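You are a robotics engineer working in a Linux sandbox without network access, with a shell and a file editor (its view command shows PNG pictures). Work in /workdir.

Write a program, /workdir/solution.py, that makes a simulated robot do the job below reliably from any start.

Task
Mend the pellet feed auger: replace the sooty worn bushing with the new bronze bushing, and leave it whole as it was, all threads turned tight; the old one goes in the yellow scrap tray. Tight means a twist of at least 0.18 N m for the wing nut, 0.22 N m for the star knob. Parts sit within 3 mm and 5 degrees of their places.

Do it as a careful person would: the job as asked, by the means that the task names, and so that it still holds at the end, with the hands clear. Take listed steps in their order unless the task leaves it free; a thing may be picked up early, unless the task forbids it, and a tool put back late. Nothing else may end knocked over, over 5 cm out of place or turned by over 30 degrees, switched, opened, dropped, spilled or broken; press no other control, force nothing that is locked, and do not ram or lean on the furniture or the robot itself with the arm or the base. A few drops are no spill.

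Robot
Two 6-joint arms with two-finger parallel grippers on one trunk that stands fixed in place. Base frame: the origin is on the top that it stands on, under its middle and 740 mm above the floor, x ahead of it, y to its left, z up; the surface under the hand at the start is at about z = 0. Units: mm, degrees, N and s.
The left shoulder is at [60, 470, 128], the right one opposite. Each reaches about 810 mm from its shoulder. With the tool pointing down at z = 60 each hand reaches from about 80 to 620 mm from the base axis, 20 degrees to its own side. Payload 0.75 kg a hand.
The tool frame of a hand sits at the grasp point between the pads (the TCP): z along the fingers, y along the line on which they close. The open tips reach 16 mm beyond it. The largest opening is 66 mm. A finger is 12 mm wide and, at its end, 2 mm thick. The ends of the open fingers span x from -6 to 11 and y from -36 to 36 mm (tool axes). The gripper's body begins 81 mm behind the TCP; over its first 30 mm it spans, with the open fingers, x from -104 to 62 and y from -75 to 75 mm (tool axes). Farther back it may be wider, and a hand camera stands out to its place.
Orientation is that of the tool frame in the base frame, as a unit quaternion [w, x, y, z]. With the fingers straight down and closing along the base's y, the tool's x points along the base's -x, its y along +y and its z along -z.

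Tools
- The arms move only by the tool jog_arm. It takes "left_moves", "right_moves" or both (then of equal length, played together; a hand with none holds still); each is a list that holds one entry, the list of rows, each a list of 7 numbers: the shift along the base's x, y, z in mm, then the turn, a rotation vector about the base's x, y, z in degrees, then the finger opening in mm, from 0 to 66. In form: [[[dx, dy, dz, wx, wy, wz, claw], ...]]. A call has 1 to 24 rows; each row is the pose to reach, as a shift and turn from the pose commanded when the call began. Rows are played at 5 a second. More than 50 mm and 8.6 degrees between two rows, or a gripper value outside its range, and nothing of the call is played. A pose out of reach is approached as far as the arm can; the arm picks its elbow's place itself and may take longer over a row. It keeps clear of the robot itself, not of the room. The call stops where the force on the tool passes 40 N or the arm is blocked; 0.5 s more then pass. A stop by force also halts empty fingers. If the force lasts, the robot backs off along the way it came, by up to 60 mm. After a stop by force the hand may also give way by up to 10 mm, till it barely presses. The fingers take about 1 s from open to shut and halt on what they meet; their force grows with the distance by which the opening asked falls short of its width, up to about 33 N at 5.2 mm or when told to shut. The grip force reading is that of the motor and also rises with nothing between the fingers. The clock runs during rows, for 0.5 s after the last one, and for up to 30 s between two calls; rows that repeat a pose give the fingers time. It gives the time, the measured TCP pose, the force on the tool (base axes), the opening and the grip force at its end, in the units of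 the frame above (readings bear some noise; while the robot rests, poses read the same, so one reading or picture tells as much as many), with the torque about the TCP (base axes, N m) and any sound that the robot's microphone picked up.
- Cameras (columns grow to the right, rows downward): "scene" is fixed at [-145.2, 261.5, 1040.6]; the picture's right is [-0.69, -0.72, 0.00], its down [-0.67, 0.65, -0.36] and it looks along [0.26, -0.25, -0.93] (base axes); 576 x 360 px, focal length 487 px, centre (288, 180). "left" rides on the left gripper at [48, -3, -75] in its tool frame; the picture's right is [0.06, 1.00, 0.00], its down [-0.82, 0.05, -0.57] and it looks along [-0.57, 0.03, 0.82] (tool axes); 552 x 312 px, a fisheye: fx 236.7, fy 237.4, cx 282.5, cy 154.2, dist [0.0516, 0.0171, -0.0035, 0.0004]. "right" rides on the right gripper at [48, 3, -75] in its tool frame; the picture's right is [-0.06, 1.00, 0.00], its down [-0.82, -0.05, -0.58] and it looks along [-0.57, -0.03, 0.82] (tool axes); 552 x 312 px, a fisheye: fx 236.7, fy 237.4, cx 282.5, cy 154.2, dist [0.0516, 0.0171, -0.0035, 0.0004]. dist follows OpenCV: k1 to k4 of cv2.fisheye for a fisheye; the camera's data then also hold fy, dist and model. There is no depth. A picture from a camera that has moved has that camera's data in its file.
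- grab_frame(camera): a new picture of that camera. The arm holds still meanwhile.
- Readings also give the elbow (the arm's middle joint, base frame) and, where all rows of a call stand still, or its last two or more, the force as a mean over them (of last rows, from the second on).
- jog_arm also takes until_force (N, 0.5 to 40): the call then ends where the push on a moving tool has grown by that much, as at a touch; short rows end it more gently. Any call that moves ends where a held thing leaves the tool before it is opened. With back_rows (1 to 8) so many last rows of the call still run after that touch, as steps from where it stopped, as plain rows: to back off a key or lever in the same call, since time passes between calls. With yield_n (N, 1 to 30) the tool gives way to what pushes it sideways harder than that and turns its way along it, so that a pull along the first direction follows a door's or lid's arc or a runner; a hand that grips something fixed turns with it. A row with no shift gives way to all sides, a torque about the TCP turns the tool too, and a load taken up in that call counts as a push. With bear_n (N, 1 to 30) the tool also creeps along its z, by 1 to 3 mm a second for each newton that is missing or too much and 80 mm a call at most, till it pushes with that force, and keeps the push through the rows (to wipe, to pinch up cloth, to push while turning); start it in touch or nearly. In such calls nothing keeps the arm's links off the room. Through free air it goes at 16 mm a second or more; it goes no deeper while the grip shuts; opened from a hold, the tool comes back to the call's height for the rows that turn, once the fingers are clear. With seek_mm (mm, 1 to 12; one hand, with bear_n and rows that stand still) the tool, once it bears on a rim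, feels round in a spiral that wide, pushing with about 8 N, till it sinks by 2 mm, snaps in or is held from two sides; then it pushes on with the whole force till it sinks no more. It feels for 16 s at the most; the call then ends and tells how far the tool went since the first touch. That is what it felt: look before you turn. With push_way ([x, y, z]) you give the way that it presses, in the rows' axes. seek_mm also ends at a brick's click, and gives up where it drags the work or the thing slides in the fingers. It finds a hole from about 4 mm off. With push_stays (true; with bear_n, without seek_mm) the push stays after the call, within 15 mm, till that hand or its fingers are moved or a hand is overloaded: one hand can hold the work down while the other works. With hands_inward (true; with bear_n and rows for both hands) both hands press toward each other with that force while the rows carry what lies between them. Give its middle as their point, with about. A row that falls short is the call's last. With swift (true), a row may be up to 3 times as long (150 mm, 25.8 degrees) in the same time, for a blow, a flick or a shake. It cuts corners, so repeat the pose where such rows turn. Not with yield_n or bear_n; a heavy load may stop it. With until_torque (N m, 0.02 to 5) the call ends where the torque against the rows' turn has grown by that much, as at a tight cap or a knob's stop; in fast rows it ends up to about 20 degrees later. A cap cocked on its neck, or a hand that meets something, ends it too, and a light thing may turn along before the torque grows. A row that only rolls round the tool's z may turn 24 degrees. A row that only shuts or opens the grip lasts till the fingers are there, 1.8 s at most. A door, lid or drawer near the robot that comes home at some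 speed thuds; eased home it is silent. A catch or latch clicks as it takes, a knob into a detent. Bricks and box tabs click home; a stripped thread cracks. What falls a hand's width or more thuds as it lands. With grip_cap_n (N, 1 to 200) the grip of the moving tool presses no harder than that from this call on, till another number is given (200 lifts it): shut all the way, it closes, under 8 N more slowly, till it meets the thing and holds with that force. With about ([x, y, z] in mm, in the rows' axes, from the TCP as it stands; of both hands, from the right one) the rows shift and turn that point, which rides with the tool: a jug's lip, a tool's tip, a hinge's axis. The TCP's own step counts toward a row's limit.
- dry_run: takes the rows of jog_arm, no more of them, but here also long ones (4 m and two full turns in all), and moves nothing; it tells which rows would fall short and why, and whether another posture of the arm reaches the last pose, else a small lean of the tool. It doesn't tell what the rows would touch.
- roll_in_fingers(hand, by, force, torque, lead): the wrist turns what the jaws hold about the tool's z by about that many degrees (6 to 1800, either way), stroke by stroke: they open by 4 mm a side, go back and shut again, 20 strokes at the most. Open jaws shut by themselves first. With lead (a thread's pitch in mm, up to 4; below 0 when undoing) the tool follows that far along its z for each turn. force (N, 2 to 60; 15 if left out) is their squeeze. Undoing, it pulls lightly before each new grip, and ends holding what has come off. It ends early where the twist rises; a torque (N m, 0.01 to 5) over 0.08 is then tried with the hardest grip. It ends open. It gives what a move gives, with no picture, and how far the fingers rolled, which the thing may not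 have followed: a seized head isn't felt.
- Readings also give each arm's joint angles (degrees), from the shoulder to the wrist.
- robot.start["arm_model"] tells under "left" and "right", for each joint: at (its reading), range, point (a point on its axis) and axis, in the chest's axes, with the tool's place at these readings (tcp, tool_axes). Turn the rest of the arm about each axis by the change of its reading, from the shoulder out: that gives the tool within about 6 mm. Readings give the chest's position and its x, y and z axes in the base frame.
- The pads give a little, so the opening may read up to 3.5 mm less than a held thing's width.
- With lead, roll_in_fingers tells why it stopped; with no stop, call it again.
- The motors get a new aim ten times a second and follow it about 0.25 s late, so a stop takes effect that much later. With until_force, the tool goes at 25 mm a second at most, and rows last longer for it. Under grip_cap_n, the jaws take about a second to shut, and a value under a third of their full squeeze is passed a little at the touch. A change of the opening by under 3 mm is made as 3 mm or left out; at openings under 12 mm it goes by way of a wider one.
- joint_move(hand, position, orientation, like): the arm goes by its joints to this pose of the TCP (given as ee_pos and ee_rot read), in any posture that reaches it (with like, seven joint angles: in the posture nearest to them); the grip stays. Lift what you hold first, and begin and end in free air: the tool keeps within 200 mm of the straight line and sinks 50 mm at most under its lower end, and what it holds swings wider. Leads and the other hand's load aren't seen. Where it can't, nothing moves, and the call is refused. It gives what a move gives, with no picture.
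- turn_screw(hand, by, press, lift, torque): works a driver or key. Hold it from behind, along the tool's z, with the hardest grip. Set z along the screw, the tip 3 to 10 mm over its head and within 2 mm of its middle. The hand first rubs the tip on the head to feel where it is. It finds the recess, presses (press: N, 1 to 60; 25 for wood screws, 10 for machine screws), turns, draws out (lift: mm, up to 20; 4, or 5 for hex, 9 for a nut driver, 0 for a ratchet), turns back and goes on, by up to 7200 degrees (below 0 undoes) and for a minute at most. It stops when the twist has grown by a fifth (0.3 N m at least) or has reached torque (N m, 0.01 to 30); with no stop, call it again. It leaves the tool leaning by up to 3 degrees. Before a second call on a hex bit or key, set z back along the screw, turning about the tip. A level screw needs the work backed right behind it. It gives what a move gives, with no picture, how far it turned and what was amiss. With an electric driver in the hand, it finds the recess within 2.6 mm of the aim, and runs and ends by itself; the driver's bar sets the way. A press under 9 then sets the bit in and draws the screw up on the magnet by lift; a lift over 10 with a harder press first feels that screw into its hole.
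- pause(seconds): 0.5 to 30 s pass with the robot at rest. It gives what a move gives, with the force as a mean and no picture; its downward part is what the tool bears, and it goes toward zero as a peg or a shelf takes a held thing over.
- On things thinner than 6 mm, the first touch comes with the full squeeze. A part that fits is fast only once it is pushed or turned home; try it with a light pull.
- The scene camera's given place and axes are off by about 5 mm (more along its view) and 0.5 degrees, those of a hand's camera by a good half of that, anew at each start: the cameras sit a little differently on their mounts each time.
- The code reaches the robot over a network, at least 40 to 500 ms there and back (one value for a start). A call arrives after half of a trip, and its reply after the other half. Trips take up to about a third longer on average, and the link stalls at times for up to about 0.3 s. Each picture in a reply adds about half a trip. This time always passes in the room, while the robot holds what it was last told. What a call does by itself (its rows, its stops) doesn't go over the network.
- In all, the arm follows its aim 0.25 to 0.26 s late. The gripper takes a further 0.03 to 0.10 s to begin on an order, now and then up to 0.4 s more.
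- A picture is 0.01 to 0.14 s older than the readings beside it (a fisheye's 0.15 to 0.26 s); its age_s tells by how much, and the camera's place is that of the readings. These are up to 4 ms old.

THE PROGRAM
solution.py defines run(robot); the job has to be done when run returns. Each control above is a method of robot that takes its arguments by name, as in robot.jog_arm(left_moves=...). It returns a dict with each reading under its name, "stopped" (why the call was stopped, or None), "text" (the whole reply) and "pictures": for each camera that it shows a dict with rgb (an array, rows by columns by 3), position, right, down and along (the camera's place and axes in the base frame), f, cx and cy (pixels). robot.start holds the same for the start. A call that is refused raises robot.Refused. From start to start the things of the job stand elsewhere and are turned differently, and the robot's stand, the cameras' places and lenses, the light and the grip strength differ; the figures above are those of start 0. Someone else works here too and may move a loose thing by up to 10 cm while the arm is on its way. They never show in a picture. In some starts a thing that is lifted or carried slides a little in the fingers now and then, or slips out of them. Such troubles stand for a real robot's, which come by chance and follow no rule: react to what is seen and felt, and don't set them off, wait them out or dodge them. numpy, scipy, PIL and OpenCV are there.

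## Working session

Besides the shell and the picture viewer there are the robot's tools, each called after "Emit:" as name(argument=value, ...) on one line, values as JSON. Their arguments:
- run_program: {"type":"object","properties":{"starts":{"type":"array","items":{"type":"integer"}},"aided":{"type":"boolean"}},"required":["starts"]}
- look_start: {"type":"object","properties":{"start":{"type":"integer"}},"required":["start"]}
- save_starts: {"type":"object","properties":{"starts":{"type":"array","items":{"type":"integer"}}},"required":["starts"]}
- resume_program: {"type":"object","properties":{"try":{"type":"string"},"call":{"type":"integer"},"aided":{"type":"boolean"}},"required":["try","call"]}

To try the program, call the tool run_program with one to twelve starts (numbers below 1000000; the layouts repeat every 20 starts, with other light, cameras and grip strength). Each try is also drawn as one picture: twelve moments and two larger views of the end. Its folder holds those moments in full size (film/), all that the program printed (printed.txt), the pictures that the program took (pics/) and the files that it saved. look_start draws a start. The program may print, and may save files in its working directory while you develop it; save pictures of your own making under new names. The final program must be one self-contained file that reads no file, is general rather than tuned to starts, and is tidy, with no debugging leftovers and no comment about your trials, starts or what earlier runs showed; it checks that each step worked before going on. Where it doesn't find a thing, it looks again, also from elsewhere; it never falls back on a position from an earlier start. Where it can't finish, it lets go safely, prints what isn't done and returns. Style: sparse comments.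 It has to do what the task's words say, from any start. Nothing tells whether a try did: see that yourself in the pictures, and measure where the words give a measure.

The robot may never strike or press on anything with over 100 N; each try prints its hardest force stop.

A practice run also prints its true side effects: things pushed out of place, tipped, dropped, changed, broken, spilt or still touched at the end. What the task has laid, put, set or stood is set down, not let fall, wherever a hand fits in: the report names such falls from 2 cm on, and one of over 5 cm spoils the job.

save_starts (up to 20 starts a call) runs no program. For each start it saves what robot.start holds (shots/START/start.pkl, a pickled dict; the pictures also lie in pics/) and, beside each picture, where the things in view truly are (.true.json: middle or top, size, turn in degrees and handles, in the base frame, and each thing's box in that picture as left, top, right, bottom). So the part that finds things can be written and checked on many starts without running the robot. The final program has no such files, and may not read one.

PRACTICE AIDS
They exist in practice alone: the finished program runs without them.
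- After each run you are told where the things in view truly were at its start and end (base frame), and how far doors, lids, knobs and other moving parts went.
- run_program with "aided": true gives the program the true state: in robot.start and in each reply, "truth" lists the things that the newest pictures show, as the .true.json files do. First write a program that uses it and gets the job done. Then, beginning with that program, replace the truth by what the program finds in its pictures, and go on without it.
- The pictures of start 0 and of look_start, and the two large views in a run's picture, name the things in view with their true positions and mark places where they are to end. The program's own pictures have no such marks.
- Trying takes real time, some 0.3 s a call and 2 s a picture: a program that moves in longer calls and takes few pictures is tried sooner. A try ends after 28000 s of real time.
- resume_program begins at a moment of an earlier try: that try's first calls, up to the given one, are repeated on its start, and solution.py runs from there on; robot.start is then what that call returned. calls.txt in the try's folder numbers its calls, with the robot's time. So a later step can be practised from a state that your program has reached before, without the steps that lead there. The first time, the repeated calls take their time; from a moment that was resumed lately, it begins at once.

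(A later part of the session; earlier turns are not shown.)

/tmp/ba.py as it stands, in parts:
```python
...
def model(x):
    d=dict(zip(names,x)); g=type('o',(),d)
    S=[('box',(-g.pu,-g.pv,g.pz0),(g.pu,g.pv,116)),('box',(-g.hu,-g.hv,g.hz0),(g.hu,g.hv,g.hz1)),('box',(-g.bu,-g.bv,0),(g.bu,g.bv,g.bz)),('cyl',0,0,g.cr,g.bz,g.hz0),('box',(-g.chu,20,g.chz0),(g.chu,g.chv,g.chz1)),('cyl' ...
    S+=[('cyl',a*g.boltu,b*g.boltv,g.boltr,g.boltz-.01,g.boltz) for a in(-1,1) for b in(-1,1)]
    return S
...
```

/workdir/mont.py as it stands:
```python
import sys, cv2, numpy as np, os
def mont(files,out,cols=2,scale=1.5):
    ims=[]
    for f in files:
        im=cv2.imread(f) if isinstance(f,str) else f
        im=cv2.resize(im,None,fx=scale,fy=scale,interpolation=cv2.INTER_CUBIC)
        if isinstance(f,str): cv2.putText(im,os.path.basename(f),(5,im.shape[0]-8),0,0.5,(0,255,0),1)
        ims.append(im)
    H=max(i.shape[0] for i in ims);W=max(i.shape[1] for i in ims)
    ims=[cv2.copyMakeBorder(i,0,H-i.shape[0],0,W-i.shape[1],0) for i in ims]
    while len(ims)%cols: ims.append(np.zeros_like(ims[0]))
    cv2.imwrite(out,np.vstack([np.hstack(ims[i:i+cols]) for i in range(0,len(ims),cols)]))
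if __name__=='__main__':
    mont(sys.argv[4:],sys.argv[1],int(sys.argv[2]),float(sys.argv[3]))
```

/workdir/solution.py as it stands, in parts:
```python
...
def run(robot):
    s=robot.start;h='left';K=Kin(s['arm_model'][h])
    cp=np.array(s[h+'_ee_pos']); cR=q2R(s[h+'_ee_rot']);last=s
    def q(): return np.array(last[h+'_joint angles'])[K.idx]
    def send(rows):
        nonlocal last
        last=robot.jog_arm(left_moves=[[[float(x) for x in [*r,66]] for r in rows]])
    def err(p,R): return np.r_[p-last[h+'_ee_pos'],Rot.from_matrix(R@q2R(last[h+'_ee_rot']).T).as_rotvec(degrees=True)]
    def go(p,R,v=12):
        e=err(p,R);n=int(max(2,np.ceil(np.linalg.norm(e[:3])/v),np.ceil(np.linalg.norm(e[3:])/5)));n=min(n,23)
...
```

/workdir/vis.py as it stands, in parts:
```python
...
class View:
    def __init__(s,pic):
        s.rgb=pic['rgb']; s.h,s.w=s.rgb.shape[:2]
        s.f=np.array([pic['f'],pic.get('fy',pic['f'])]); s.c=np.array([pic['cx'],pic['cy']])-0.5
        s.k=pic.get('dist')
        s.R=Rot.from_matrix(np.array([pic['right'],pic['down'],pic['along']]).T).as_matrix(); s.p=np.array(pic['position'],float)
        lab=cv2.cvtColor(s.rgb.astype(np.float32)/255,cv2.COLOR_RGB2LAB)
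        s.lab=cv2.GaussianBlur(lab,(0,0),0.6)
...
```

```bash
mkdir -p /workdir/src; cd /workdir/src; cat > 10_geom.py <<'E'
"""Mends the pellet feed auger: strips it, swaps the bushing and builds it up again."""
import cv2
import numpy as np
from scipy.spatial.transform import Rotation

X, Y, Z = np.eye(3)
DOWN = np.diag([-1.0, 1.0, -1.0])


def rot(w):
    return cv2.Rodrigues(np.radians(np.asarray(w, float)))[0]


def rotvec(R):
    return Rotation.from_matrix(R).as_rotvec(degrees=True)


def pose(R=np.eye(3), p=(0, 0, 0)):
    T = np.eye(4)
    T[:3, :3], T[:3, 3] = R, p
    return T


def inv(T):
    return pose(T[:3, :3].T, -T[:3, :3].T @ T[:3, 3])


def carry(T, P):
    return np.asarray(P, float) @ T[:3, :3].T + T[:3, 3]


def nudge(T, d):
    """T shifted by d[:3] and turned by d[3:] about its own origin, in its parent's axes."""
    return pose(rot(d[3:]) @ T[:3, :3], T[:3, 3] + d[:3])


def gap(A, B):
    """The nudge that takes B to A."""
    return np.r_[A[:3, 3] - B[:3, 3], rotvec(A[:3, :3] @ B[:3, :3].T)]


def raised(T, dz):
    return pose(T[:3, :3], T[:3, 3] + Z * dz)


def upright(p, yaw=0.0):
    return pose(rot(Z * yaw), p)


def hand_pose(p, yaw, lean=0.0):
    """Fingers down at p; a positive lean takes the wrist away from the camera's side."""
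    return pose(rot(Z * yaw) @ rot(Y * lean) @ DOWN, p)


def yaw_of(T):
    return np.degrees(np.arctan2(-T[0, 1], T[1, 1]))


def tilt_of(T):
    return np.degrees(np.arccos(np.clip(T[2, 2], -1, 1)))


def wrap(a, period=360.0):
    return (a + period / 2) % period - period / 2


def norm(v):
    return float(np.linalg.norm(v))


class Chain:
    """The joint chain of one arm, as the motors read it."""

    def __init__(self, model, chest):
        self.live = [i for i, a in enumerate(model["axis"]) if norm(a) > 0.5]
        self.at = np.array(model["at"])[self.live]
        self.points = np.array(model["point"])[self.live] + chest
        axes = np.array(model["axis"])[self.live]
        self.axes = axes / np.linalg.norm(axes, axis=1)[:, None]
        self.limits = np.array(model["range"], float)[self.live]
        self.tool = pose(Rotation.from_matrix(np.array(model["tool_axes"]).T).as_matrix(), np.array(model["tcp"]) + chest)

    def forward(self, q):
        T, axes, points = np.eye(4), [], []
        for axis, point, turn in zip(self.axes, self.points, q - self.at):
            axes.append(T[:3, :3] @ axis)
            points.append(carry(T, point))
            R = rot(axis * turn)
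            T = T @ pose(R, point - R @ point)
        T = T @ self.tool
        return T, np.vstack([np.radians(np.cross(axes, T[:3, 3] - points).T), np.array(axes).T])

    def solve(self, goal, q):
        """Joint angles near q for the goal, or None."""
        q = np.array(q, float)
        for _ in range(30):
            T, J = self.forward(q)
            e = gap(goal, T)
            if np.abs(e).max() < 0.01:
                return q
            step = np.linalg.solve(J.T @ J + 1e-4 * np.eye(6), J.T @ e)
            q += step * min(1.0, 25 / np.abs(step).max())
        return None


E
cat > 20_vision.py <<'E'
FINGER = np.array([(-34, 9, -72), (-22.4, 5.7, -40), (-2, 0, 16), (7.7, 0, 16), (7.7, 2.1, 16), (14.8, 17.4, -20),
                   (20, 19, -24), (20, 75, -24), (0, 95, -60), (-34, 60, -72)])
FINGER_EDGES = [((5.4, 0.06, 15.95), (-2.0, 0.06, 16.02), np.linspace(0.1, 0.75, 6)),
                ((-2.0, 0.06, 16.02), (-22.45, 5.73, -40), np.linspace(0.08, 0.9, 22)),
                ((15.94, 19.81, -25), (7.72, 2.1, 16), np.linspace(0.25, 0.92, 16))]


class View:
    """One picture with its lens."""

    def __init__(self, picture):
        self.rgb = picture["rgb"]
        self.height, self.width = self.rgb.shape[:2]
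        self.f = np.array([picture["f"], picture.get("fy", picture["f"])])
        self.c = np.array([picture["cx"], picture["cy"]]) - 0.5
        self.k = picture.get("dist")
        axes = np.array([picture["right"], picture["down"], picture["along"]]).T
        self.read = pose(Rotation.from_matrix(axes).as_matrix(), picture["position"])
        self.pose = self.read
        self.lab = cv2.GaussianBlur(cv2.cvtColor(self.rgb.astype(np.float32) / 255, cv2.COLOR_RGB2LAB), (0, 0), 0.6)
        self.masked = np.zeros((self.height, self.width), bool)

    def pixels(self, P, camera=None):
        C = carry(inv(self.pose if camera is None else camera), P)
        if self.k is None:
            return C[..., :2] / np.maximum(C[..., 2:], 1e-3) * self.f + self.c
        r = np.hypot(C[..., 0], C[..., 1]) + 1e-9
        t = np.arctan2(r, C[..., 2])
        return C[..., :2] * (t * self.stretch(t) / r)[..., None] * self.f + self.c

    def stretch(self, t):
        t2, k = t * t, self.k
        return 1 + t2 * (k[0] + t2 * (k[1] + t2 * (k[2] + t2 * k[3])))

    def rays(self, uv):
        """Unit rays in the camera's own axes."""
        m = (np.asarray(uv, float) - self.c) / self.f
        r = np.hypot(m[..., 0], m[..., 1]) + 1e-9
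        t = np.arctan(r)
        if self.k is not None:
            for _ in range(8):
                t = r / self.stretch(t)
        return np.concatenate([m * (np.sin(t) / r)[..., None], np.cos(t)[..., None]], -1)

    def on_level(self, uv, z):
        d = self.rays(uv) @ self.pose[:3, :3].T
        return self.pose[:3, 3] + d * ((z - self.pose[2, 3]) / np.minimum(d[..., 2:], -1e-3))

    def sample(self, uv, image=None):
        uv = np.atleast_2d(uv).astype(np.float32)
        flat = uv.reshape(-1, uv.shape[-2], 2)
        out = cv2.remap(self.lab if image is None else image, flat[..., 0], flat[..., 1], cv2.INTER_CUBIC,
                        borderMode=cv2.BORDER_REPLICATE)
        return out.reshape(uv.shape[:-1] + out.shape[2:])

    def clear(self, uv):
        i = np.round(uv).astype(int)
        ok = (i[..., 0] >= 0) & (i[..., 0] < self.width) & (i[..., 1] >= 0) & (i[..., 1] < self.height)
        ok[ok] = ~self.masked[i[ok][:, 1], i[ok][:, 0]]
        return ok

    def mask_fingers(self, mount, opening):
        t = np.linspace(0, 1, 8, endpoint=False)[:, None, None]
        outline = (FINGER + t * (np.roll(FINGER, -1, 0) - FINGER)).transpose(1, 0, 2).reshape(-1, 3) + Y * opening / 2
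        mask = np.zeros((self.height, self.width), np.uint8)
        for side in (-1, 1):
            cv2.fillPoly(mask, [np.round(self.pixels(outline * (1, side, 1), mount)).astype(np.int32)], 1)
        rows, cols = np.mgrid[:self.height, :self.width]
        mask[np.hypot(cols - self.c[0], rows - self.c[1]) > 1.13 * self.f[0]] = 1
        mask[[0, -1]] = 1
        self.masked = cv2.dilate(mask, np.ones((5, 5), np.uint8)) > 0

    def project_edges(self, P, along, camera):
        uv = self.pixels(P, camera)
        t = self.pixels(P + 0.2 * along, camera) - uv
        length = np.linalg.norm(t, axis=1) + 1e-9
        return uv, np.c_[t[:, 1], -t[:, 0]] / length[:, None], length * 5

    def edges_near(self, uv, normal, reach, rising=False):
        """Offsets and strengths of the three strongest edges along each normal."""
        t = np.arange(-reach - 1, reach + 1.1, 0.5)
        line = uv[:, None] + t[None, :, None] * normal[:, None]
        side = np.c_[-normal[:, 1], normal[:, 0]][:, None]
        profile = sum(self.sample(line + k * side) for k in (-1, 0, 1)) / 3
        slope = profile[:, 2:] - profile[:, :-2]
        g = np.maximum(slope[..., 0], 0) if rising else np.linalg.norm(slope, axis=2)
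        a, b, c = g[:, :-2], g[:, 1:-1], g[:, 2:]
        peak = np.where((b > a) & (b >= c), b, 0)
        offset = t[2:-2] + 0.25 * (a - c) / np.minimum(a - 2 * b + c, -1e-6)
        best = np.argsort(-peak, 1)[:, :3]
        return np.take_along_axis(offset, best, 1), np.take_along_axis(peak, best, 1)

    def best_shift(self, uv, normal, reach):
        """The picture shift that lays these edges on the most contrast."""
        gx, gy = (cv2.Sobel(self.lab, cv2.CV_32F, i, 1 - i) / 8 for i in (1, 0))
        bins = np.round(np.arctan2(normal[:, 1], normal[:, 0]) / np.pi * 12).astype(int) % 12
        size = 2 * reach + 1
        score = np.zeros((size, size))
        for k in np.unique(bins):
            c, s = np.cos(k * np.pi / 12), np.sin(k * np.pi / 12)
            g = np.clip(np.linalg.norm(gx * c + gy * s, axis=2) - np.linalg.norm(gy * c - gx * s, axis=2), 0, None)
            g = np.where(self.masked, 0.1, g / (g + 2)).astype(np.float32)
            g = np.pad(cv2.GaussianBlur(g, (0, 0), 1.5), reach, constant_values=0.1)
            for x, y in np.round(uv[bins == k]).astype(int):
                score += g[y:y + size, x:x + size]
        y, x = np.unravel_index(score.argmax(), score.shape)
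        return np.array([x - reach, y - reach])


class Solid:
    """An upright prism: a round one, or one over a polygon. Plain solids hide edges but offer none."""

    def __init__(self, z0, z1, centre=(0, 0), radius=None, outline=None, plain=False, bore=0.0, rims=(0, 1), uprights=True):
        self.z, self.centre, self.radius, self.bore = (z0, z1), np.array(centre, float), radius, bore
        self.outline = None if outline is None else np.array(outline, float) + self.centre
        self.plain, self.rims, self.uprights = plain, rims, uprights

    def edges(self, eye, step):
        points, along = [], []

        def line(a, b):
            a, b = np.array(a, float), np.array(b, float)
            n = max(1, round(norm(b - a) / step))
            points.append(a + (np.arange(n)[:, None] + 0.5) / n * (b - a))
            along.append(np.tile((b - a) / norm(b - a), (n, 1)))

        def circle(radius, z):
            a = np.linspace(0, 2 * np.pi, max(12, int(2 * np.pi * radius / step)), endpoint=False)
            points.append(np.c_[self.centre + radius * np.c_[np.cos(a), np.sin(a)], 0 * a + z])
            along.append(np.c_[-np.sin(a), np.cos(a), 0 * a])

        for z in (self.z[i] for i in self.rims):
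            if self.outline is None:
                circle(self.radius, z)
            else:
                for a, b in zip(self.outline, np.roll(self.outline, -1, 0)):
                    line((*a, z), (*b, z))
        if self.bore:
            circle(self.bore, self.z[int(eye[2] > self.z[0])])
        corners = self.outline
        if corners is None:
            d = eye[:2] - self.centre
            a = np.arctan2(d[1], d[0]) + np.array([-1, 1]) * np.arccos(min(1, self.radius / (norm(d) + 1e-6)))
            corners = self.centre + self.radius * np.c_[np.cos(a), np.sin(a)]
        for c in corners if self.uprights else ():
            line((*c, self.z[0]), (*c, self.z[1]))
        return np.vstack(points), np.vstack(along)

    def hides(self, P, eye, skin=0.3):
        D = eye - P
        D = np.where(np.abs(D) < 1e-6, 1e-6, D)
        a, b = (self.z[0] + skin - P[:, 2]) / D[:, 2], (self.z[1] - skin - P[:, 2]) / D[:, 2]
        near, far = np.maximum(np.minimum(a, b), 0), np.minimum(np.maximum(a, b), 1)
        if self.radius is None:
            a = (self.outline.min(0) + skin - P[:, :2]) / D[:, :2]
            b = (self.outline.max(0) - skin - P[:, :2]) / D[:, :2]
            return np.minimum(far, np.maximum(a, b).min(1)) > np.maximum(near, np.minimum(a, b).max(1))
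        o = P[:, :2] - self.centre
        A, B = (D[:, :2] ** 2).sum(1), (o * D[:, :2]).sum(1)
        root = np.sqrt(np.maximum(B * B - A * ((o * o).sum(1) - (self.radius - skin) ** 2), 0))
        return np.minimum(far, (root - B) / A) > np.maximum(near, (-root - B) / A)


def block(x0, x1, y0, y1, z0, z1, **options):
    return Solid(z0, z1, outline=[(x0, y0), (x1, y0), (x1, y1), (x0, y1)], **options)


def lobed(count, radius, depth, points):
    a = np.linspace(0, 2 * np.pi, count * points, endpoint=False)
    return (radius - depth * (1 - np.cos(count * a)) / 2)[:, None] * np.c_[np.cos(a), np.sin(a)]


def seen_edges(view, solids, camera, others=(), step=2.0):
    """Edge points of the solids that this camera sees; others are (solids, their pose in the same frame)."""
    eye = camera[:3, 3]
    P, along = (np.vstack(a) for a in zip(*(s.edges(eye, step) for s in solids if not s.plain)))
    uv, normal, length = view.project_edges(P, along, camera)
    ok = view.clear(uv) & (length > 0.2)
    for shape, T in [(solids, np.eye(4)), *others]:
        local, local_eye = carry(inv(T), P), carry(inv(T), eye)
        for s in shape:
            ok &= ~s.hides(local, local_eye, 0.3 if shape is solids else -0.5)
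    return P[ok], along[ok]


def fit_edges(view, edges, camera_at, prior, reaches, noise=1.2, rising=False):
    """Fits the parameters d of camera_at(d) so that edges(camera) meet the picture's.

    Gives d, its covariance, the share of edge points that were met, and their number."""
    d, weight = np.zeros(len(prior)), np.linalg.inv(prior)
    spread, share, count = prior, 0.0, 0
    for reach in reaches:
        camera = camera_at(d)
        P, along = edges(camera)
        if len(P) < 8:
            return d, prior, 0.0, 0
        uv, normal, _ = view.project_edges(P, along, camera)
        offset, strength = view.edges_near(uv, normal, reach, rising)
        w = np.clip((strength - 1) / 5, 0, 1) / (1 + (offset / max(reach / 3, 0.6)) ** 2) ** 2
        e, w = offset[np.arange(len(P)), w.argmax(1)], w.max(1)
        J = np.array([((view.pixels(P, camera_at(d + 0.01 * unit)) - uv) * normal).sum(1) * 100 for unit in np.eye(len(d))]).T
        spread = np.linalg.inv(J.T @ (J * w[:, None]) / noise ** 2 + weight)
        d = d + spread @ (J.T @ (w * e) / noise ** 2 - weight @ d)
        share, count = float(np.mean((np.abs(e) < 0.9) & (w > 0.08))), len(P)
    return d, spread, share, count


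E
cat > 30_model.py <<'E'
# The auger's frame: origin on the table under the shaft, x along the plate, y toward the chute.
STUD = 55.0
HOUSING = [block(-85.4, 85.4, -60.3, 60.3, 0, 4), Solid(4, 80, radius=30.5, rims=()), block(-70, 70, -36, 36, 80, 94),
           block(-23.1, 23.1, 20, 74.5, 20, 61.3),
           *(Solid(4, 9.5, (70.2 * i, 45.2 * j), 4.7, rims=(1,), uprights=False) for i in (-1, 1) for j in (-1, 1)),
           *(Solid(94, 106, (STUD * i, 0), 7, plain=True) for i in (-1, 1)),
           *(Solid(106, 127, (STUD * i, 0), 3, plain=True) for i in (-1, 1)),
           Solid(94, 136, radius=6, plain=True), Solid(136, 164, radius=4.5, plain=True)]
SHAPES = {
    "bushing": [Solid(12, 24, radius=17, bore=6.5), Solid(0, 12, radius=10, rims=(0,))],
    "plate": [block(-70, 70, -20, 20, 0, 10)],
    "nut": [Solid(0, 10, radius=7.1), *(block(min(6 * i, 17 * i), max(6 * i, 17 * i), -2, 2, 2, 19, plain=True) for i in (-1, 1))],
    "gear": [Solid(0, 14, radius=27, plain=True)],
    "knob": [Solid(0, 15, radius=9), Solid(15, 29, radius=17, plain=True)],
}


E
cat > 40_robot.py <<'E'
class Trouble(Exception):
    pass


class Calibration:
    """Kalman filter for the auger's place and, per arm, joint offsets, camera mount, base and local error."""

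    def __init__(self):
        arm = np.r_[0.6, 0.6, 0.6, 2.5, 2.5, 2.5, [3.0] * 3, [0.35] * 3, [1.5] * 3, [0.4] * 3, [0.1] * 3]
        self.x = np.zeros(3 + 2 * len(arm))
        self.P = np.diag(np.r_[1.0, 1.0, 1.0, arm, arm] ** 2)
        self.first = {"left": 3, "right": 3 + len(arm)}
        self.local_spread = arm[15:] ** 2

    def auger(self, x=None):
        x = self.x if x is None else x
        return upright((x[0], x[1], 0), x[2])

    def age(self, hand, distance):
        """The local error fades as the hand moves on."""
        i = np.arange(15, 21) + self.first[hand]
        keep = np.exp(-distance / 150)
        self.x[i] *= keep
        self.P[i] *= keep
        self.P[:, i] *= keep
        self.P[i, i] += (1 - keep ** 2) * self.local_spread + self.local_spread * 0.05

    def observe(self, predict, fit):
        """predict(x) gives a camera pose; fit(pose, covariance) gives its correction and covariance, or None."""
        T = predict(self.x)
        H = np.array([gap(predict(self.x + 0.01 * unit), T) * 100 for unit in np.eye(len(self.x))]).T
        S = H @ self.P @ H.T + np.diag([0.1] * 3 + [0.03] * 3) ** 2
        found = fit(T, S)
        if found is None:
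            return False
        d, spread = found
        K = self.P @ H.T @ np.linalg.inv(S)
        step = K @ d
        self.x = self.x + step + K @ (d - H @ step - gap(predict(self.x + step), nudge(T, H @ step)) * 1.0) * 0
        self.x = self.x + K @ (H @ step - gap(predict(self.x), T))
        self.P = self.P - K @ (S - spread) @ K.T
        return True


class Arm:
    """One arm, moved in true poses: the readings corrected by the calibration."""

    SWING = 76.3  # beyond this the shoulder meets the robot's own body
    SLACK = np.array([0.3, 0.8, 0.6, 0.25, 0.4, 0.3])  # how far each joint trails its command

    def __init__(self, robot, name, calibration):
        self.robot, self.name, self.cal = robot, name, calibration
        start = robot.start
        self.chain = Chain(start["arm_model"][name], np.array(start["chest position"]))
        self.chain.limits[0] = -self.SWING, self.SWING
        self.shoulder = self.chain.points[1]
        self.take(start)
        self.lens = inv(self.read) @ View(start["pictures"][name]).read
        self.claw = 66.0
        self.trail = np.zeros(6)
        self.last_look = self.read

    def take(self, reply):
        self.reply = reply
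        w, x, y, z = reply[self.name + "_ee_rot"]
        self.read = pose(Rotation.from_quat([x, y, z, w]).as_matrix(), reply[self.name + "_ee_pos"])
        self.q = np.array(reply[self.name + "_joint angles"])[self.chain.live]
        self.opening = reply[self.name + "_opening"]
        self.force = np.array(reply[self.name + "_force"])
        self.torque = np.array(reply[self.name + "_torque"])
        return reply

    def errors(self, x=None):
        first = self.cal.first[self.name]
        return (self.cal.x if x is None else x)[first:first + 21]

    def corrected(self, read, q, x=None):
        e = self.errors(x)
        T = self.chain.forward(q + e[:6])[0] @ inv(self.chain.forward(q)[0]) @ read
        return nudge(T, e[15:] + np.r_[e[12:15], 0, 0, 0])

    def mount(self, x=None):
        return nudge(self.lens, self.errors(x)[6:12])

    @property
    def tool(self):
        return self.corrected(self.read, self.q)

    def joints(self, goal, q):
        """The joint readings that put the true tool at the goal, or None."""
        e = self.errors()
        q = self.chain.solve(nudge(goal, -e[15:] - np.r_[e[12:15], 0, 0, 0]), q + e[:6])
        return None if q is None else q - e[:6]

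    def send(self, rows, claw=None, **options):
        claws = np.broadcast_to(self.claw if claw is None else claw, len(rows))
        moves = [[float(v) for v in (*row, c)] for row, c in zip(rows, claws)]
        before = self.q
        self.take(self.robot.jog_arm(**{self.name + "_moves": [moves]}, **options))
        self.claw = float(claws[-1])
        self.trail = np.where(np.abs(self.q - before) > 0.3, np.sign(self.q - before), self.trail)
        return self.reply

    def follow(self, goals, claw=None, **options):
        """Plays true poses as rows, with each joint led by its slack in the way that it goes."""
        start, q, trail, rows = self.chain.forward(self.q)[0], self.q, self.trail, []
        origin = self.joints(self.tool, self.q)
        for goal in goals:
            new = self.joints(goal, q)
            if new is None:
                raise Trouble("a pose is out of reach")
            new = new + self.q - origin
            trail = np.where(np.abs(new - q) > 0.05, np.sign(new - q), trail)
            q = new
            rows.append(gap(self.chain.forward(q + (trail - self.trail) * self.SLACK * 0.5)[0], start))
        reply = self.send(rows, claw, **options)
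        self.trail = trail
        return reply

    def line(self, goal, turn=None, speed=30.0):
        """True poses from here to the goal; turn is the roll about the vertical on the way."""
        here = self.tool
        turn = wrap(yaw_of(goal) - yaw_of(here)) if turn is None else turn
        rest = rotvec(rot(-Z * turn) @ goal[:3, :3] @ here[:3, :3].T)
        shift = goal[:3, 3] - here[:3, 3]
        n = int(np.ceil(max(1, norm(shift) / speed, (abs(turn) + norm(rest)) / 7)))
        return [pose(rot(Z * turn * t) @ rot(rest * t) @ here[:3, :3], here[:3, 3] + shift * t) for t in np.arange(1, n + 1) / n]

    def move(self, goal, turn=None, speed=30.0, claw=None, **options):
        path = self.line(goal, turn, speed)
        for part in np.array_split(np.arange(len(path)), -(-len(path) // 23)):
            reply = self.follow([path[i] for i in part], claw, **options)
            if reply["stopped"]:
                break
        return reply

    def settle(self, goal, side=0.6, height=1.5, angle=0.6, tries=8):
        for _ in range(tries):
            e = gap(goal, self.tool)
            if norm(e[:2]) < side and abs(e[2]) < height and norm(e[3:]) < angle:
                return True
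            self.move(goal, speed=8)
        return False

    def grip(self, claw, rows=1, **options):
        return self.send([np.zeros(6)] * rows, claw, **options)

    def look(self):
        view = View(self.robot.grab_frame(camera=self.name)["pictures"][self.name])
        view.hand, view.q, view.opening = view.read @ inv(self.lens), self.q, self.opening
        moved = gap(view.hand, self.last_look)
        self.cal.age(self.name, norm(moved[:3]) + norm(moved[3:]))
        self.last_look = view.hand
        self.place(view)
        return view

    def camera(self, view, x=None):
        return self.corrected(view.hand, view.q, x) @ self.mount(x)

    def place(self, view):
        view.pose = self.camera(view)
        view.tool = view.pose @ inv(self.mount())
        view.mask_fingers(self.mount(), view.opening)

    def fit_fingers(self, view):
        """Finds the camera's true place on the hand from the outline of the open fingers."""
        points, along = [], []
        for side in (-1, 1):
            for a, b, t in FINGER_EDGES:
                a, b = ((np.array(v) + Y * view.opening / 2) * (1, side, 1) for v in (a, b))
                points.append(a + t[:, None] * (b - a))
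                along.append(np.tile(-side * (b - a) / norm(b - a), (len(t), 1)))
        edges = np.vstack(points), np.vstack(along)

        def fit(T, S):
            d, spread, share, _ = fit_edges(view, lambda _: edges, lambda d: nudge(T, d), S,
                                            (20, 20, 14, 10, 6, 4, 3, 2, 2), 0.6, rising=True)
            return (d, spread + np.diag([0.15] * 3 + [0.0] * 3) ** 2) if share > 0.6 else None

        ok = self.cal.observe(self.mount, fit)
        self.place(view)
        return ok

    def fit_auger(self, view, shape, others=(), wide=False):
        """Corrects the calibration by the auger's edges; others are (solids, pose in the auger's frame)."""
        def edges(camera):
            return seen_edges(view, shape, camera, others, 2.5)

        def fit(T, S):
            start = T
            for reach in (32, 6) if wide else ():
                P, along = edges(start)
                if len(P) < 60:
                    return None
                uv, normal, _ = view.project_edges(P, along, start)
                middle = np.median(uv, 0)
                turn = np.cross(view.rays(middle + view.best_shift(uv, normal, reach)), view.rays(middle))
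                start = start @ pose(rot(np.degrees(turn)))
            reaches = (9, 9, 7, 7, 5, 5, 4, 3, 3, 2, 2, 2) if wide else (4, 3, 3, 2, 2)
            d, spread, view.share, view.count = fit_edges(view, edges, lambda d: nudge(start, d), S, reaches)
            return (gap(nudge(start, d), T), spread) if view.share > 0.55 and view.count > 60 else None

        view.share = view.count = 0
        ok = self.cal.observe(lambda x: inv(self.cal.auger(x)) @ self.camera(view, x), fit)
        self.place(view)
        return ok


E
sed -i '/ \* 1.0) \* 0$/c\        self.x = self.x + step' 40_robot.py
cat > /workdir/dev.py <<'E'
# ---- dev helpers
import pickle, time, os
np.set_printoptions(precision=2, suppress=True, linewidth=200)
class Spy:
    def __init__(s, robot): s._r = robot; s.start = robot.start; s.Refused = robot.Refused; s.n = 0; s.truth = robot.start.get('truth'); s.pics = []
    def __getattr__(s, k):
        f = getattr(s._r, k)
        def g(**a):
            r = f(**a); s.n += 1
            if 'truth' in r: s.truth = r['truth']
            ex = [x for x in r['text'].split('\n') if not x.startswith(('left_', 'right_', 'chest', 'clock', 'left joints', 'right joints', 'taken'))]
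            if ex or r['stopped']: print('   #%d %s' % (s.n, k), r['stopped'], ex)
            return r
        return g
def truth(robot, name):
    return [t for t in robot.truth if t['name'] == name]
E
cat > /workdir/build.sh <<'E'
#!/bin/bash
cd /workdir; cat src/*.py "$@" > solution.py; python3 -m py_compile solution.py && wc -l solution.py
E
chmod +x /workdir/build.sh; cd /workdir; cat > exp1.py <<'E'
def run(robot):
    robot=Spy(robot);cal=Calibration();A=Arm(robot,'left',cal)
    t=truth(robot,'retainer plate')[0];cal.x[:3]=t['centre'][0],t['centre'][1],t['yaw']
    G=cal.auger();c=G[:3,3]
    on={'plate':(SHAPES['plate'],upright((0,0,106))),'gear':(SHAPES['gear'],upright((0,0,136))),'knob':(SHAPES['knob'],upright((0,0,150))),
        'n1':(SHAPES['nut'],upright((55,0,116))),'n2':(SHAPES['nut'],upright((-55,0,116))),'bush':(SHAPES['bushing'],upright((0,0,82)))}
    log=[]
    def see(tag,wide=False,fing=False,fit=True):
        v=A.look()
        f=A.fit_fingers(v) if fing else None
        b=v.tool
        shape=HOUSING+([block(-70,70,-20,20,106,116)] if 'plate' in on else [])
        ok=A.fit_auger(v,shape,[o for k,o in on.items() if k!='plate'],wide) if fit else None
        print(robot.n,tag,f,ok,fit and (round(v.share,2),v.count),'corr',gap(v.tool,b),'tool',v.tool[:3,3],'op',A.opening)
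        log.append(dict(tag=tag,rgb=v.rgb,f=v.f,c=v.c,k=v.k,pose=v.pose,tool=v.tool,op=A.opening,truth=robot.truth,auger=cal.auger()))
    def st(tag): print(robot.n,tag,'t',A.reply['clock'],'tool',A.tool[:3,3],round(yaw_of(A.tool),1),'op',A.opening,'gf',A.reply['left_grip_force'],'F',A.force,A.torque,'q6',A.q[5])
    A.move(hand_pose(c+(-20,0,260),0));see('cal',True,True)
    for yaw in (-60,-120,-60):
        A.move(hand_pose(c+rot(Z*yaw)@(-30,0,225),yaw));see('cal',False,True)
    print(A.errors())
    def park(name,p,h,yaw=0):
        A.move(pose(A.tool[:3,:3],(*A.tool[:2,3],215)));see(name+' lifted',fit=False)
        A.move(hand_pose((*p,215),yaw));A.move(hand_pose((*p,h+15),yaw));see(name+' low',fit=False)
        A.move(hand_pose((*p,h-6),yaw),speed=3,until_force=8);st('down')
        A.grip(min(66,A.opening+20));A.move(raised(A.tool,20));A.grip(66);see(name+' parked',fit=False);A.move(raised(A.tool,40));see(name+' parked',fit=False);A.move(hand_pose((*p,215),yaw))
        print([ (t['name'],t['centre'],t['yaw'],t['tilt']) for t in robot.truth if 'centre' in t])
    g=hand_pose(c+(0,0,182),-90)
    A.move(raised(g,20),claw=50);see('above knob');A.move(g,speed=8);print(A.settle(g));see('at knob');st('pre')
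    A.grip(0);st('shut');see('gripped');A.grip(45)
    for k in range(6):
        r=A.take(robot.roll_in_fingers(hand='left',by=-360,force=30,lead=-1.5));st('rolled');see('rolled');print(truth(robot,'star knob'))
        if A.opening<33: break
    pickle.dump(log,open('log.pkl','wb'))
E
./build.sh dev.py exp1.py
```

```text
586 solution.py
```

Emit:
run_program(starts=[3], aided=true)

```text
start 3: the program ran to its end; ended at 391 s after 28 calls; force stops 0; side effects: none; picture: runs/008_start3/film.png
truly, at the start (base frame, mm): new bronze bushing middle [182.0, 14.0, 12.0], turned 159.0 degrees; retainer plate middle [285.0, 110.0, 111.0], turned -90.0 degrees; drive gear middle [285.0, 110.0, 143.0], turned -90.0 degrees; wing nut middle [285.0, 165.0, 126.0], turned -90.0 degrees; wing nut middle [285.0, 55.0, 126.0], turned -90.0 degrees; star knob middle [285.0, 110.0, 164.0], turned -90.0 degrees; sooty worn bushing middle [285.0, 110.0, 94.0], turned -90.0 degrees; yellow scrap tray inside top [280.0, -180.0, 4.0], turned -90.0 degrees; yellow scrap tray middle [280.0, -180.0, 13.0], turned -90.0 degrees; leaflet middle [567.0, 61.0, 133.0], turned -80.0 degrees
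truly, at the end (base frame, mm): new bronze bushing middle [182.0, 14.0, 12.0], turned 159.0 degrees; retainer plate middle [285.0, 110.0, 111.0], turned -90.0 degrees; drive gear middle [285.0, 110.0, 143.0], turned -90.0 degrees; wing nut middle [285.0, 165.0, 126.0], turned -90.0 degrees; wing nut middle [285.0, 55.0, 126.0], turned -90.0 degrees; star knob middle [285.0, 110.0, 169.0], turned 166.0 degrees; sooty worn bushing middle [285.0, 110.0, 94.0], turned -90.0 degrees; yellow scrap tray inside top [280.0, -180.0, 4.0], turned -90.0 degrees; leaflet middle [567.0, 61.0, 133.0], turned -80.0 degrees; yellow scrap tray middle [280.0, -180.0, 13.0], turned -90.0 degrees
13.6  186.61] 88.8 op 66.1 gf 0.0 F [ 0.8 -2.1  1.4] [0.13 0.1  0.  ] q6 145.2
18 rolled None True (0.95, 246) corr [-0.15 -0.62 -0.8  -0.07 -0.07  0.09] tool [284.61 113.23 186.65] op 66.1
[{'name': 'star knob', 'centre': [285.0, 110.0, 166.0], 'size': [34.0, 31.0, 29.0], 'yaw': -90.0, 'tilt': 0, 'foot_top_z': [151.0, 180.0]}]
   #19 roll_in_fingers None ['fingers rolled: -275.0', 'strokes: 4']
19 rolled t 152.7 tool [284.57 110.24 188.25] 97.1 op 65.5 gf 0.0 F [-0.6  2.9 -2.7] [-0.15 -0.03 -0.02] q6 153.2
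20 rolled None True (0.91, 243) corr [ 0.09 -0.2  -0.3   0.01  0.   -0.04] tool [284.69 110.55 188.08] op 65.5
[{'name': 'star knob', 'centre': [285.0, 110.0, 166.0], 'size': [34.0, 31.0, 29.0], 'yaw': -174.0, 'tilt': 0, 'foot_top_z': [152.0, 181.0]}]
   #21 roll_in_fingers None ['fingers rolled: -360.0', 'strokes: 3']
21 rolled t 187.2 tool [284.74 109.78 189.19] 96.5 op 50.4 gf 0.0 F [-0.4  2.8 -1.7] [-0.17 -0.02  0.  ] q6 152.6
22 rolled None True (0.89, 221) corr [ 0.07 -0.12 -0.13  0.01 -0.01 -0.04] tool [284.7  110.15 189.1 ] op 50.4
[{'name': 'star knob', 'centre': [285.0, 110.0, 168.0], 'size': [34.0, 31.0, 29.0], 'yaw': -173.0, 'tilt': 0, 'foot_top_z': [153.0, 182.0]}]
   #23 roll_in_fingers None ['fingers rolled: -224.0', 'strokes: 4']
23 rolled t 258.7 tool [285.22 108.48 192.63] 98.9 op 66.1 gf 0.0 F [-1.9  1.7 -1. ] [-0.14 -0.06 -0.01] q6 154.9
24 rolled None True (0.9, 255) corr [ 0.   -0.11 -0.15 -0.01  0.   -0.  ] tool [285.23 108.97 192.57] op 66.1
[{'name': 'star knob', 'centre': [285.0, 110.0, 169.0], 'size': [34.0, 31.0, 29.0], 'yaw': 48.0, 'tilt': 0, 'foot_top_z': [154.0, 183.0]}]
   #25 roll_in_fingers None ['fingers rolled: -62.0', 'strokes: 3']
25 rolled t 323.1 tool [288.71 110.36 198.02] 119.7 op 66.1 gf 0.2 F [-1.1  0.1  0.2] [-0.11 -0.14  0.02] q6 175.1
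26 rolled None True (0.88, 324) corr [ 0.03 -0.12 -0.16  0.02  0.    0.03] tool [288.55 110.84 198.02] op 66.1
[{'name': 'star knob', 'centre': [285.0, 110.0, 169.0], 'size': [34.0, 31.0, 29.0], 'yaw': 104.0, 'tilt': 0, 'foot_top_z': [154.0, 183.0]}]
   #27 roll_in_fingers None ['fingers rolled: -91.0', 'strokes: 4']
27 rolled t 390.7 tool [288.24 107.25 195.37] 119.9 op 66.1 gf 0.0 F [-2.6  4.2 -1.1] [-0.25 -0.09 -0.01] q6 175.2
28 rolled None True (0.88, 314) corr [ 0.02 -0.04 -0.07  0.02 -0.    0.01] tool [288.13 107.6  195.26] op 66.1
[{'name': 'star knob', 'centre': [285.0, 110.0, 169.0], 'size': [34.0, 31.0, 29.0], 'yaw': 166.0, 'tilt': 0, 'foot_top_z': [154.0, 183.0]}]
```

```bash
cd /workdir; head -32 runs/008_start3/printed.txt | cut -c1-260; cat > show.py <<'E'
import sys,pickle,cv2,numpy as np
from mont import mont
L=pickle.load(open(sys.argv[1]+'/log.pkl','rb'))
idx=[int(i) for i in sys.argv[2].split(',')] if len(sys.argv)>2 and sys.argv[2]!='all' else range(len(L))
sc=float(sys.argv[3]) if len(sys.argv)>3 else 1.5
cols=int(sys.argv[4]) if len(sys.argv)>4 else 4
out=[]
for i in idx:
    im=L[i]['rgb'][:230,140:425,::-1].copy();cv2.putText(im,f"{i} {L[i]['tag']}",(3,224),0,.4,(0,255,0),1);out.append(im)
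mont(out,'/tmp/a.png',cols,sc)
E
python3 show.py runs/008_start3 4,5,6,7,8,9,10,12
```

```text
2 cal True True (0.83, 529) corr [2.55 7.62 5.44 2.25 0.09 1.49] tool [266.42 116.58 260.54] op 66.1
4 cal True True (0.88, 645) corr [ 0.44 -0.49 -1.95 -0.04  0.3   0.75] tool [270.93 138.59 222.96] op 66.1
6 cal True True (0.84, 594) corr [ 0.7  -0.05 -1.41  0.16  0.07  0.02] tool [299.01 136.77 226.21] op 66.1
8 cal True True (0.84, 539) corr [-0.   -0.04 -0.64 -0.02  0.04 -0.27] tool [270.65 132.88 222.32] op 66.1
[-0.5   0.26 -0.6  -0.72  2.54  1.35  1.85 -2.43 -1.28 -0.27  0.03  0.17  1.61 -1.8   1.11  0.12 -0.11 -0.65  0.02  0.03 -0.1 ]
10 above knob None True (0.89, 294) corr [-0.29  0.39 -0.84  0.1   0.11  0.33] tool [284.29 112.37 204.34] op 50.1
True
13 at knob None True (0.92, 227) corr [ 0.36 -0.24 -0.39 -0.03  0.01 -0.07] tool [284.68 110.3  180.3 ] op 50.1
13 pre t 13.8 tool [285.08 110.   180.32] -90.0 op 50.1 gf 0.1 F [-4.2  8.1 -1.5] [0.14 0.09 0.01] q6 -33.4
14 shut t 15.1 tool [284.6  109.76 181.04] -90.1 op 29.4 gf 32.4 F [-5.4  9.6 -0.3] [-0.23 -0.03 -0.01] q6 -33.4
15 gripped None True (0.92, 216) corr [ 0.06 -0.11 -0.2  -0.02  0.02 -0.  ] tool [284.25 109.64 180.73] op 29.4
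   #17 roll_in_fingers None ['fingers rolled: -360.0', 'strokes: 4']
17 rolled t 80.6 tool [284.58 113.6  186.61] 88.8 op 66.1 gf 0.0 F [ 0.8 -2.1  1.4] [0.13 0.1  0.  ] q6 145.2
18 rolled None True (0.95, 246) corr [-0.15 -0.62 -0.8  -0.07 -0.07  0.09] tool [284.61 113.23 186.65] op 66.1
[{'name': 'star knob', 'centre': [285.0, 110.0, 166.0], 'size': [34.0, 31.0, 29.0], 'yaw': -90.0, 'tilt': 0, 'foot_top_z': [151.0, 180.0]}]
   #19 roll_in_fingers None ['fingers rolled: -275.0', 'strokes: 4']
19 rolled t 152.7 tool [284.57 110.24 188.25] 97.1 op 65.5 gf 0.0 F [-0.6  2.9 -2.7] [-0.15 -0.03 -0.02] q6 153.2
20 rolled None True (0.91, 243) corr [ 0.09 -0.2  -0.3   0.01  0.   -0.04] tool [284.69 110.55 188.08] op 65.5
[{'name': 'star knob', 'centre': [285.0, 110.0, 166.0], 'size': [34.0, 31.0, 29.0], 'yaw': -174.0, 'tilt': 0, 'foot_top_z': [152.0, 181.0]}]
   #21 roll_in_fingers None ['fingers rolled: -360.0', 'strokes: 3']
21 rolled t 187.2 tool [284.74 109.78 189.19] 96.5 op 50.4 gf 0.0 F [-0.4  2.8 -1.7] [-0.17 -0.02  0.  ] q6 152.6
22 rolled None True (0.89, 221) corr [ 0.07 -0.12 -0.13  0.01 -0.01 -0.04] tool [284.7  110.15 189.1 ] op 50.4
[{'name': 'star knob', 'centre': [285.0, 110.0, 168.0], 'size': [34.0, 31.0, 29.0], 'yaw': -173.0, 'tilt': 0, 'foot_top_z': [153.0, 182.0]}]
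   #23 roll_in_fingers None ['fingers rolled: -224.0', 'strokes: 4']
23 rolled t 258.7 tool [285.22 108.48 192.63] 98.9 op 66.1 gf 0.0 F [-1.9  1.7 -1. ] [-0.14 -0.06 -0.01] q6 154.9
24 rolled None True (0.9, 255) corr [ 0.   -0.11 -0.15 -0.01  0.   -0.  ] tool [285.23 108.97 192.57] op 66.1
[{'name': 'star knob', 'centre': [285.0, 110.0, 169.0], 'size': [34.0, 31.0, 29.0], 'yaw': 48.0, 'tilt': 0, 'foot_top_z': [154.0, 183.0]}]
   #25 roll_in_fingers None ['fingers rolled: -62.0', 'strokes: 3']
25 rolled t 323.1 tool [288.71 110.36 198.02] 119.7 op 66.1 gf 0.2 F [-1.1  0.1  0.2] [-0.11 -0.14  0.02] q6 175.1
26 rolled None True (0.88, 324) corr [ 0.03 -0.12 -0.16  0.02  0.    0.03] tool [288.55 110.84 198.02] op 66.1
[{'name': 'star knob', 'centre': [285.0, 110.0, 169.0], 'size': [34.0, 31.0, 29.0], 'yaw': 104.0, 'tilt': 0, 'foot_top_z': [154.0, 183.0]}]
   #27 roll_in_fingers None ['fingers rolled: -91.0', 'strokes: 4']
```

View /tmp/a.png

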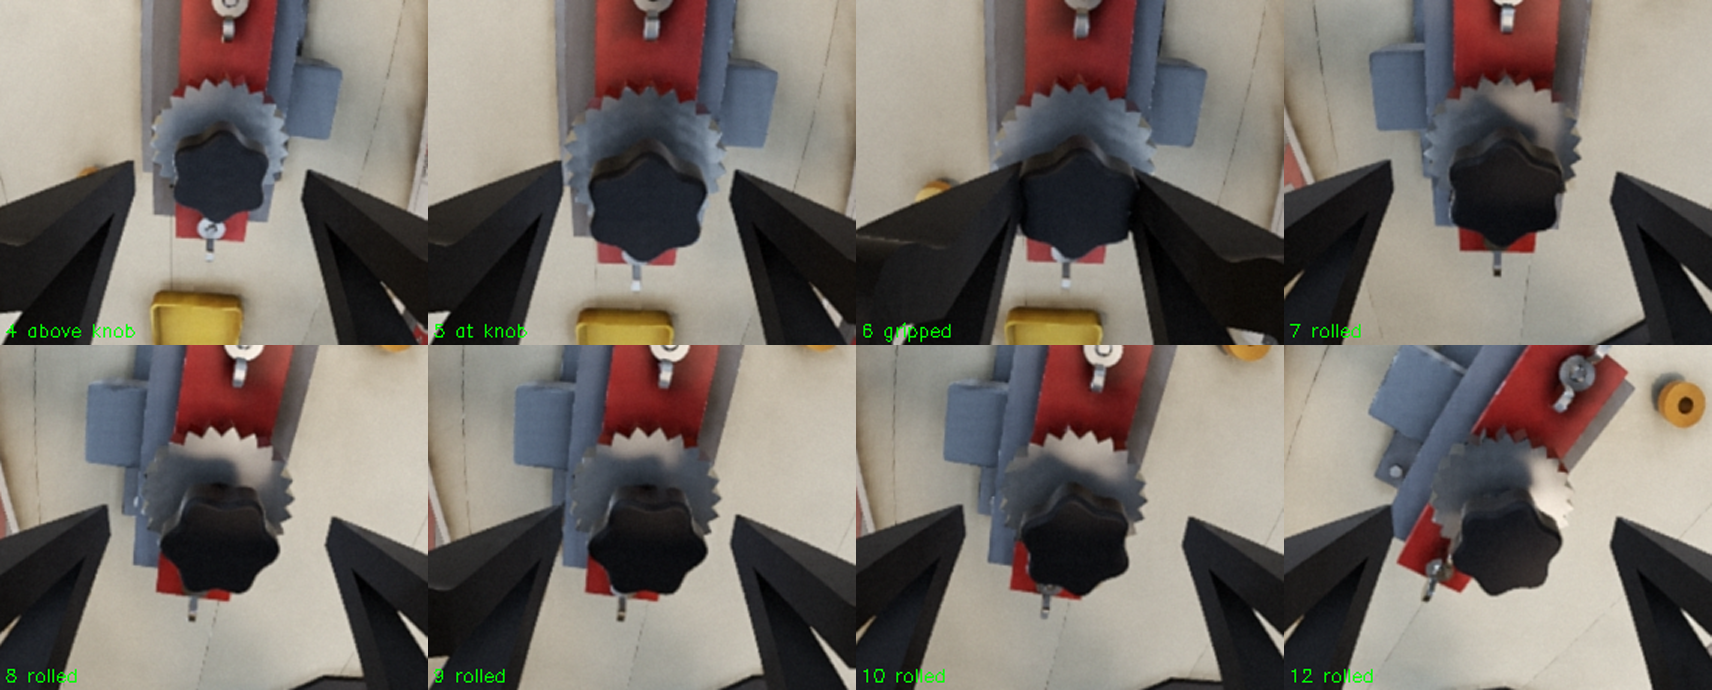

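```bash
cd /workdir; python3 - <<'E'
s=open('src/40_robot.py').read()
s=s.replace("def line(self, goal, turn=None, speed=30.0):","def line(self, goal, turn=None, speed=30.0, spin=7.0):").replace("(abs(turn) + norm(rest)) / 7)","abs(turn) / spin + norm(rest) / 7)")
s=s.replace("""def move(self, goal, turn=None, speed=30.0, claw=None, **options):
        path = self.line(goal, turn, speed)""","""def move(self, goal, turn=None, speed=30.0, claw=None, spin=7.0, **options):
        path = self.line(goal, turn, speed, spin)
        if spin > 7.5:
            options["swift"] = True""")
open('src/40_robot.py','w').write(s)
E
cat > common.py <<'E'
class Ex:
    def __init__(s,robot,hand='left'):
        s.robot=Spy(robot);s.cal=Calibration();s.A=Arm(s.robot,hand,s.cal);s.log=[];s.t0=time.time()
        s.on={'plate':(SHAPES['plate'],upright((0,0,106))),'gear':(SHAPES['gear'],upright((0,0,136))),'knob':(SHAPES['knob'],upright((0,0,150))),
        'n1':(SHAPES['nut'],upright((55,0,116))),'n2':(SHAPES['nut'],upright((-55,0,116))),'bush':(SHAPES['bushing'],upright((0,0,82)))}
    def save(s,name):
        print('CHECKPOINT',name,s.robot.n)
        pickle.dump(dict(x=s.cal.x,P=s.cal.P,on=list(s.on),lens=s.A.lens,claw=s.A.claw,trail=s.A.trail,model=s.A.chain.__dict__,extra=getattr(s,'extra',None)),open(f'ck_{name}.pkl','wb'))
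    def see(s,tag,wide=False,fing=False,fit=True,others=()):
        A=s.A;v=A.look()
        f=A.fit_fingers(v) if fing else None
        b=v.tool
        shape=HOUSING+([block(-70,70,-20,20,106,116)] if 'plate' in s.on else [])
        ok=A.fit_auger(v,shape,[o for k,o in s.on.items() if k!='plate']+list(others),wide) if fit else None
        print(s.robot.n,'pic',len(s.log),tag,f,ok,fit and (round(v.share,2),v.count),'corr',gap(v.tool,b),'tool',v.tool[:3,3],'op',A.opening)
        s.log.append(dict(tag=tag,rgb=v.rgb,f=v.f,c=v.c,k=v.k,pose=v.pose,tool=v.tool,op=A.opening,truth=s.robot.truth,auger=s.cal.auger()))
        return v
    def st(s,tag):
        A=s.A;print(s.robot.n,tag,'t',A.reply['clock'],round(time.time()-s.t0),'tool',A.tool[:3,3],round(yaw_of(A.tool),1),'tilt',A.tool[:2,2]*57.3,'op',A.opening,'gf',A.reply[A.name+'_grip_force'],'F',A.force,A.torque)
    def tr(s,*names): print('     TRUTH',[(t['name'],t['centre'],t['yaw'],t['tilt']) for t in s.robot.truth if 'centre' in t and any(n in t['name'] for n in names)])
    def start(s):
        A=s.A;t=truth(s.robot,'retainer plate')[0];s.cal.x[:3]=t['centre'][0],t['centre'][1],t['yaw'];c=s.cal.auger()[:3,3]
        A.move(hand_pose(c+(-20,0,260),0));s.see('cal',True,True)
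        for yaw in (-60,-150,-60):
            A.move(hand_pose(c+rot(Z*yaw)@(-30,0,225),yaw),spin=20);s.see('cal',False,True)
    def park(s,name,p,h,yaw=0):
        A=s.A
        A.move(pose(A.tool[:3,:3],(*A.tool[:2,3],215)),speed=10);s.see(name+' lifted',fit=False)
        A.move(hand_pose((*p,215),yaw));A.move(hand_pose((*p,h+12),yaw));A.settle(hand_pose((*p,h+8),yaw),1,1.5);s.see(name+' low',fit=False);s.st('low')
        A.move(hand_pose((*p,h-1),yaw),speed=3);s.st('down');A.move(hand_pose((*p,h-1),yaw),speed=3);s.st('down')
        A.grip(min(66,A.opening+20));A.move(raised(A.tool,20));A.grip(66);s.see(name+' parked',fit=False);A.move(raised(A.tool,40));s.see(name+' parked',fit=False);A.move(hand_pose((*p,215),yaw))
        s.tr(name)
    def unscrew(s,name,p,z,pitch,y0,stroke,wide):
        A=s.A;g=hand_pose((*p,z),y0)
        A.move(pose(A.tool[:3,:3],(*p,215)));A.move(raised(g,25),turn=y0-yaw_of(A.tool),claw=wide,spin=20);s.see('above '+name);A.move(g,speed=8);A.settle(g)
        for k in range(30):
            z1=z+pitch*stroke/360
            A.grip(0);a=A.tool[2,3]
            if k==0: s.st('shut');s.see('shut')
            A.move(hand_pose((*p,z1),y0+stroke),turn=stroke,spin=20);s.st('turned');b=A.tool[2,3]
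            A.send([np.r_[0,0,4,0,0,0],np.r_[0,0,8,0,0,0],np.r_[0,0,8,0,0,0]]);s.st('pulled');c=A.tool[2,3]
            print('stroke',k,'dz',round(b-a,1),round(c-b,1));s.tr(name)
            if c-b>3.5: break
            A.send([np.r_[0,0,-8,0,0,0]]);A.grip(wide);z=z1
            A.move(hand_pose((*p,z),y0),turn=-stroke,spin=22);A.settle(hand_pose((*p,z),y0),1.5,1.5,1.5)
    def dump(s): pickle.dump(s.log,open('log.pkl','wb'))
E
cat > exp2.py <<'E'
def run(robot):
    s=Ex(robot);A=s.A
    try:
        s.start();G=s.cal.auger();c=G[:3,3]
        s.unscrew('knob',c[:2],182,1.25,-210,300,48);del s.on['knob']
        s.park('knob',(200,300),32,-60)
        s.save('knob')
        g=hand_pose(c+(0,0,152),-30);A.move(hand_pose(c+(0,0,215),-30),claw=66);A.move(raised(g,25));s.see('above gear');A.move(g,speed=8);A.settle(g);A.grip(0);s.st('gear');s.see('gear')
        del s.on['gear'];s.park('gear',(270,330),16,-30);s.save('gear')
        for k,u,p in (('n1',55,(150,260)),('n2',-55,(150,340))):
            s.unscrew('nut',carry(G,(u,0,0))[:2],135.5,1.0,-90,180,48);del s.on[k]
            s.park('nut',p,19.5,-30);s.save(k)
    finally: s.dump()
E
./build.sh dev.py common.py exp2.py
```

```text
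614 solution.py
```

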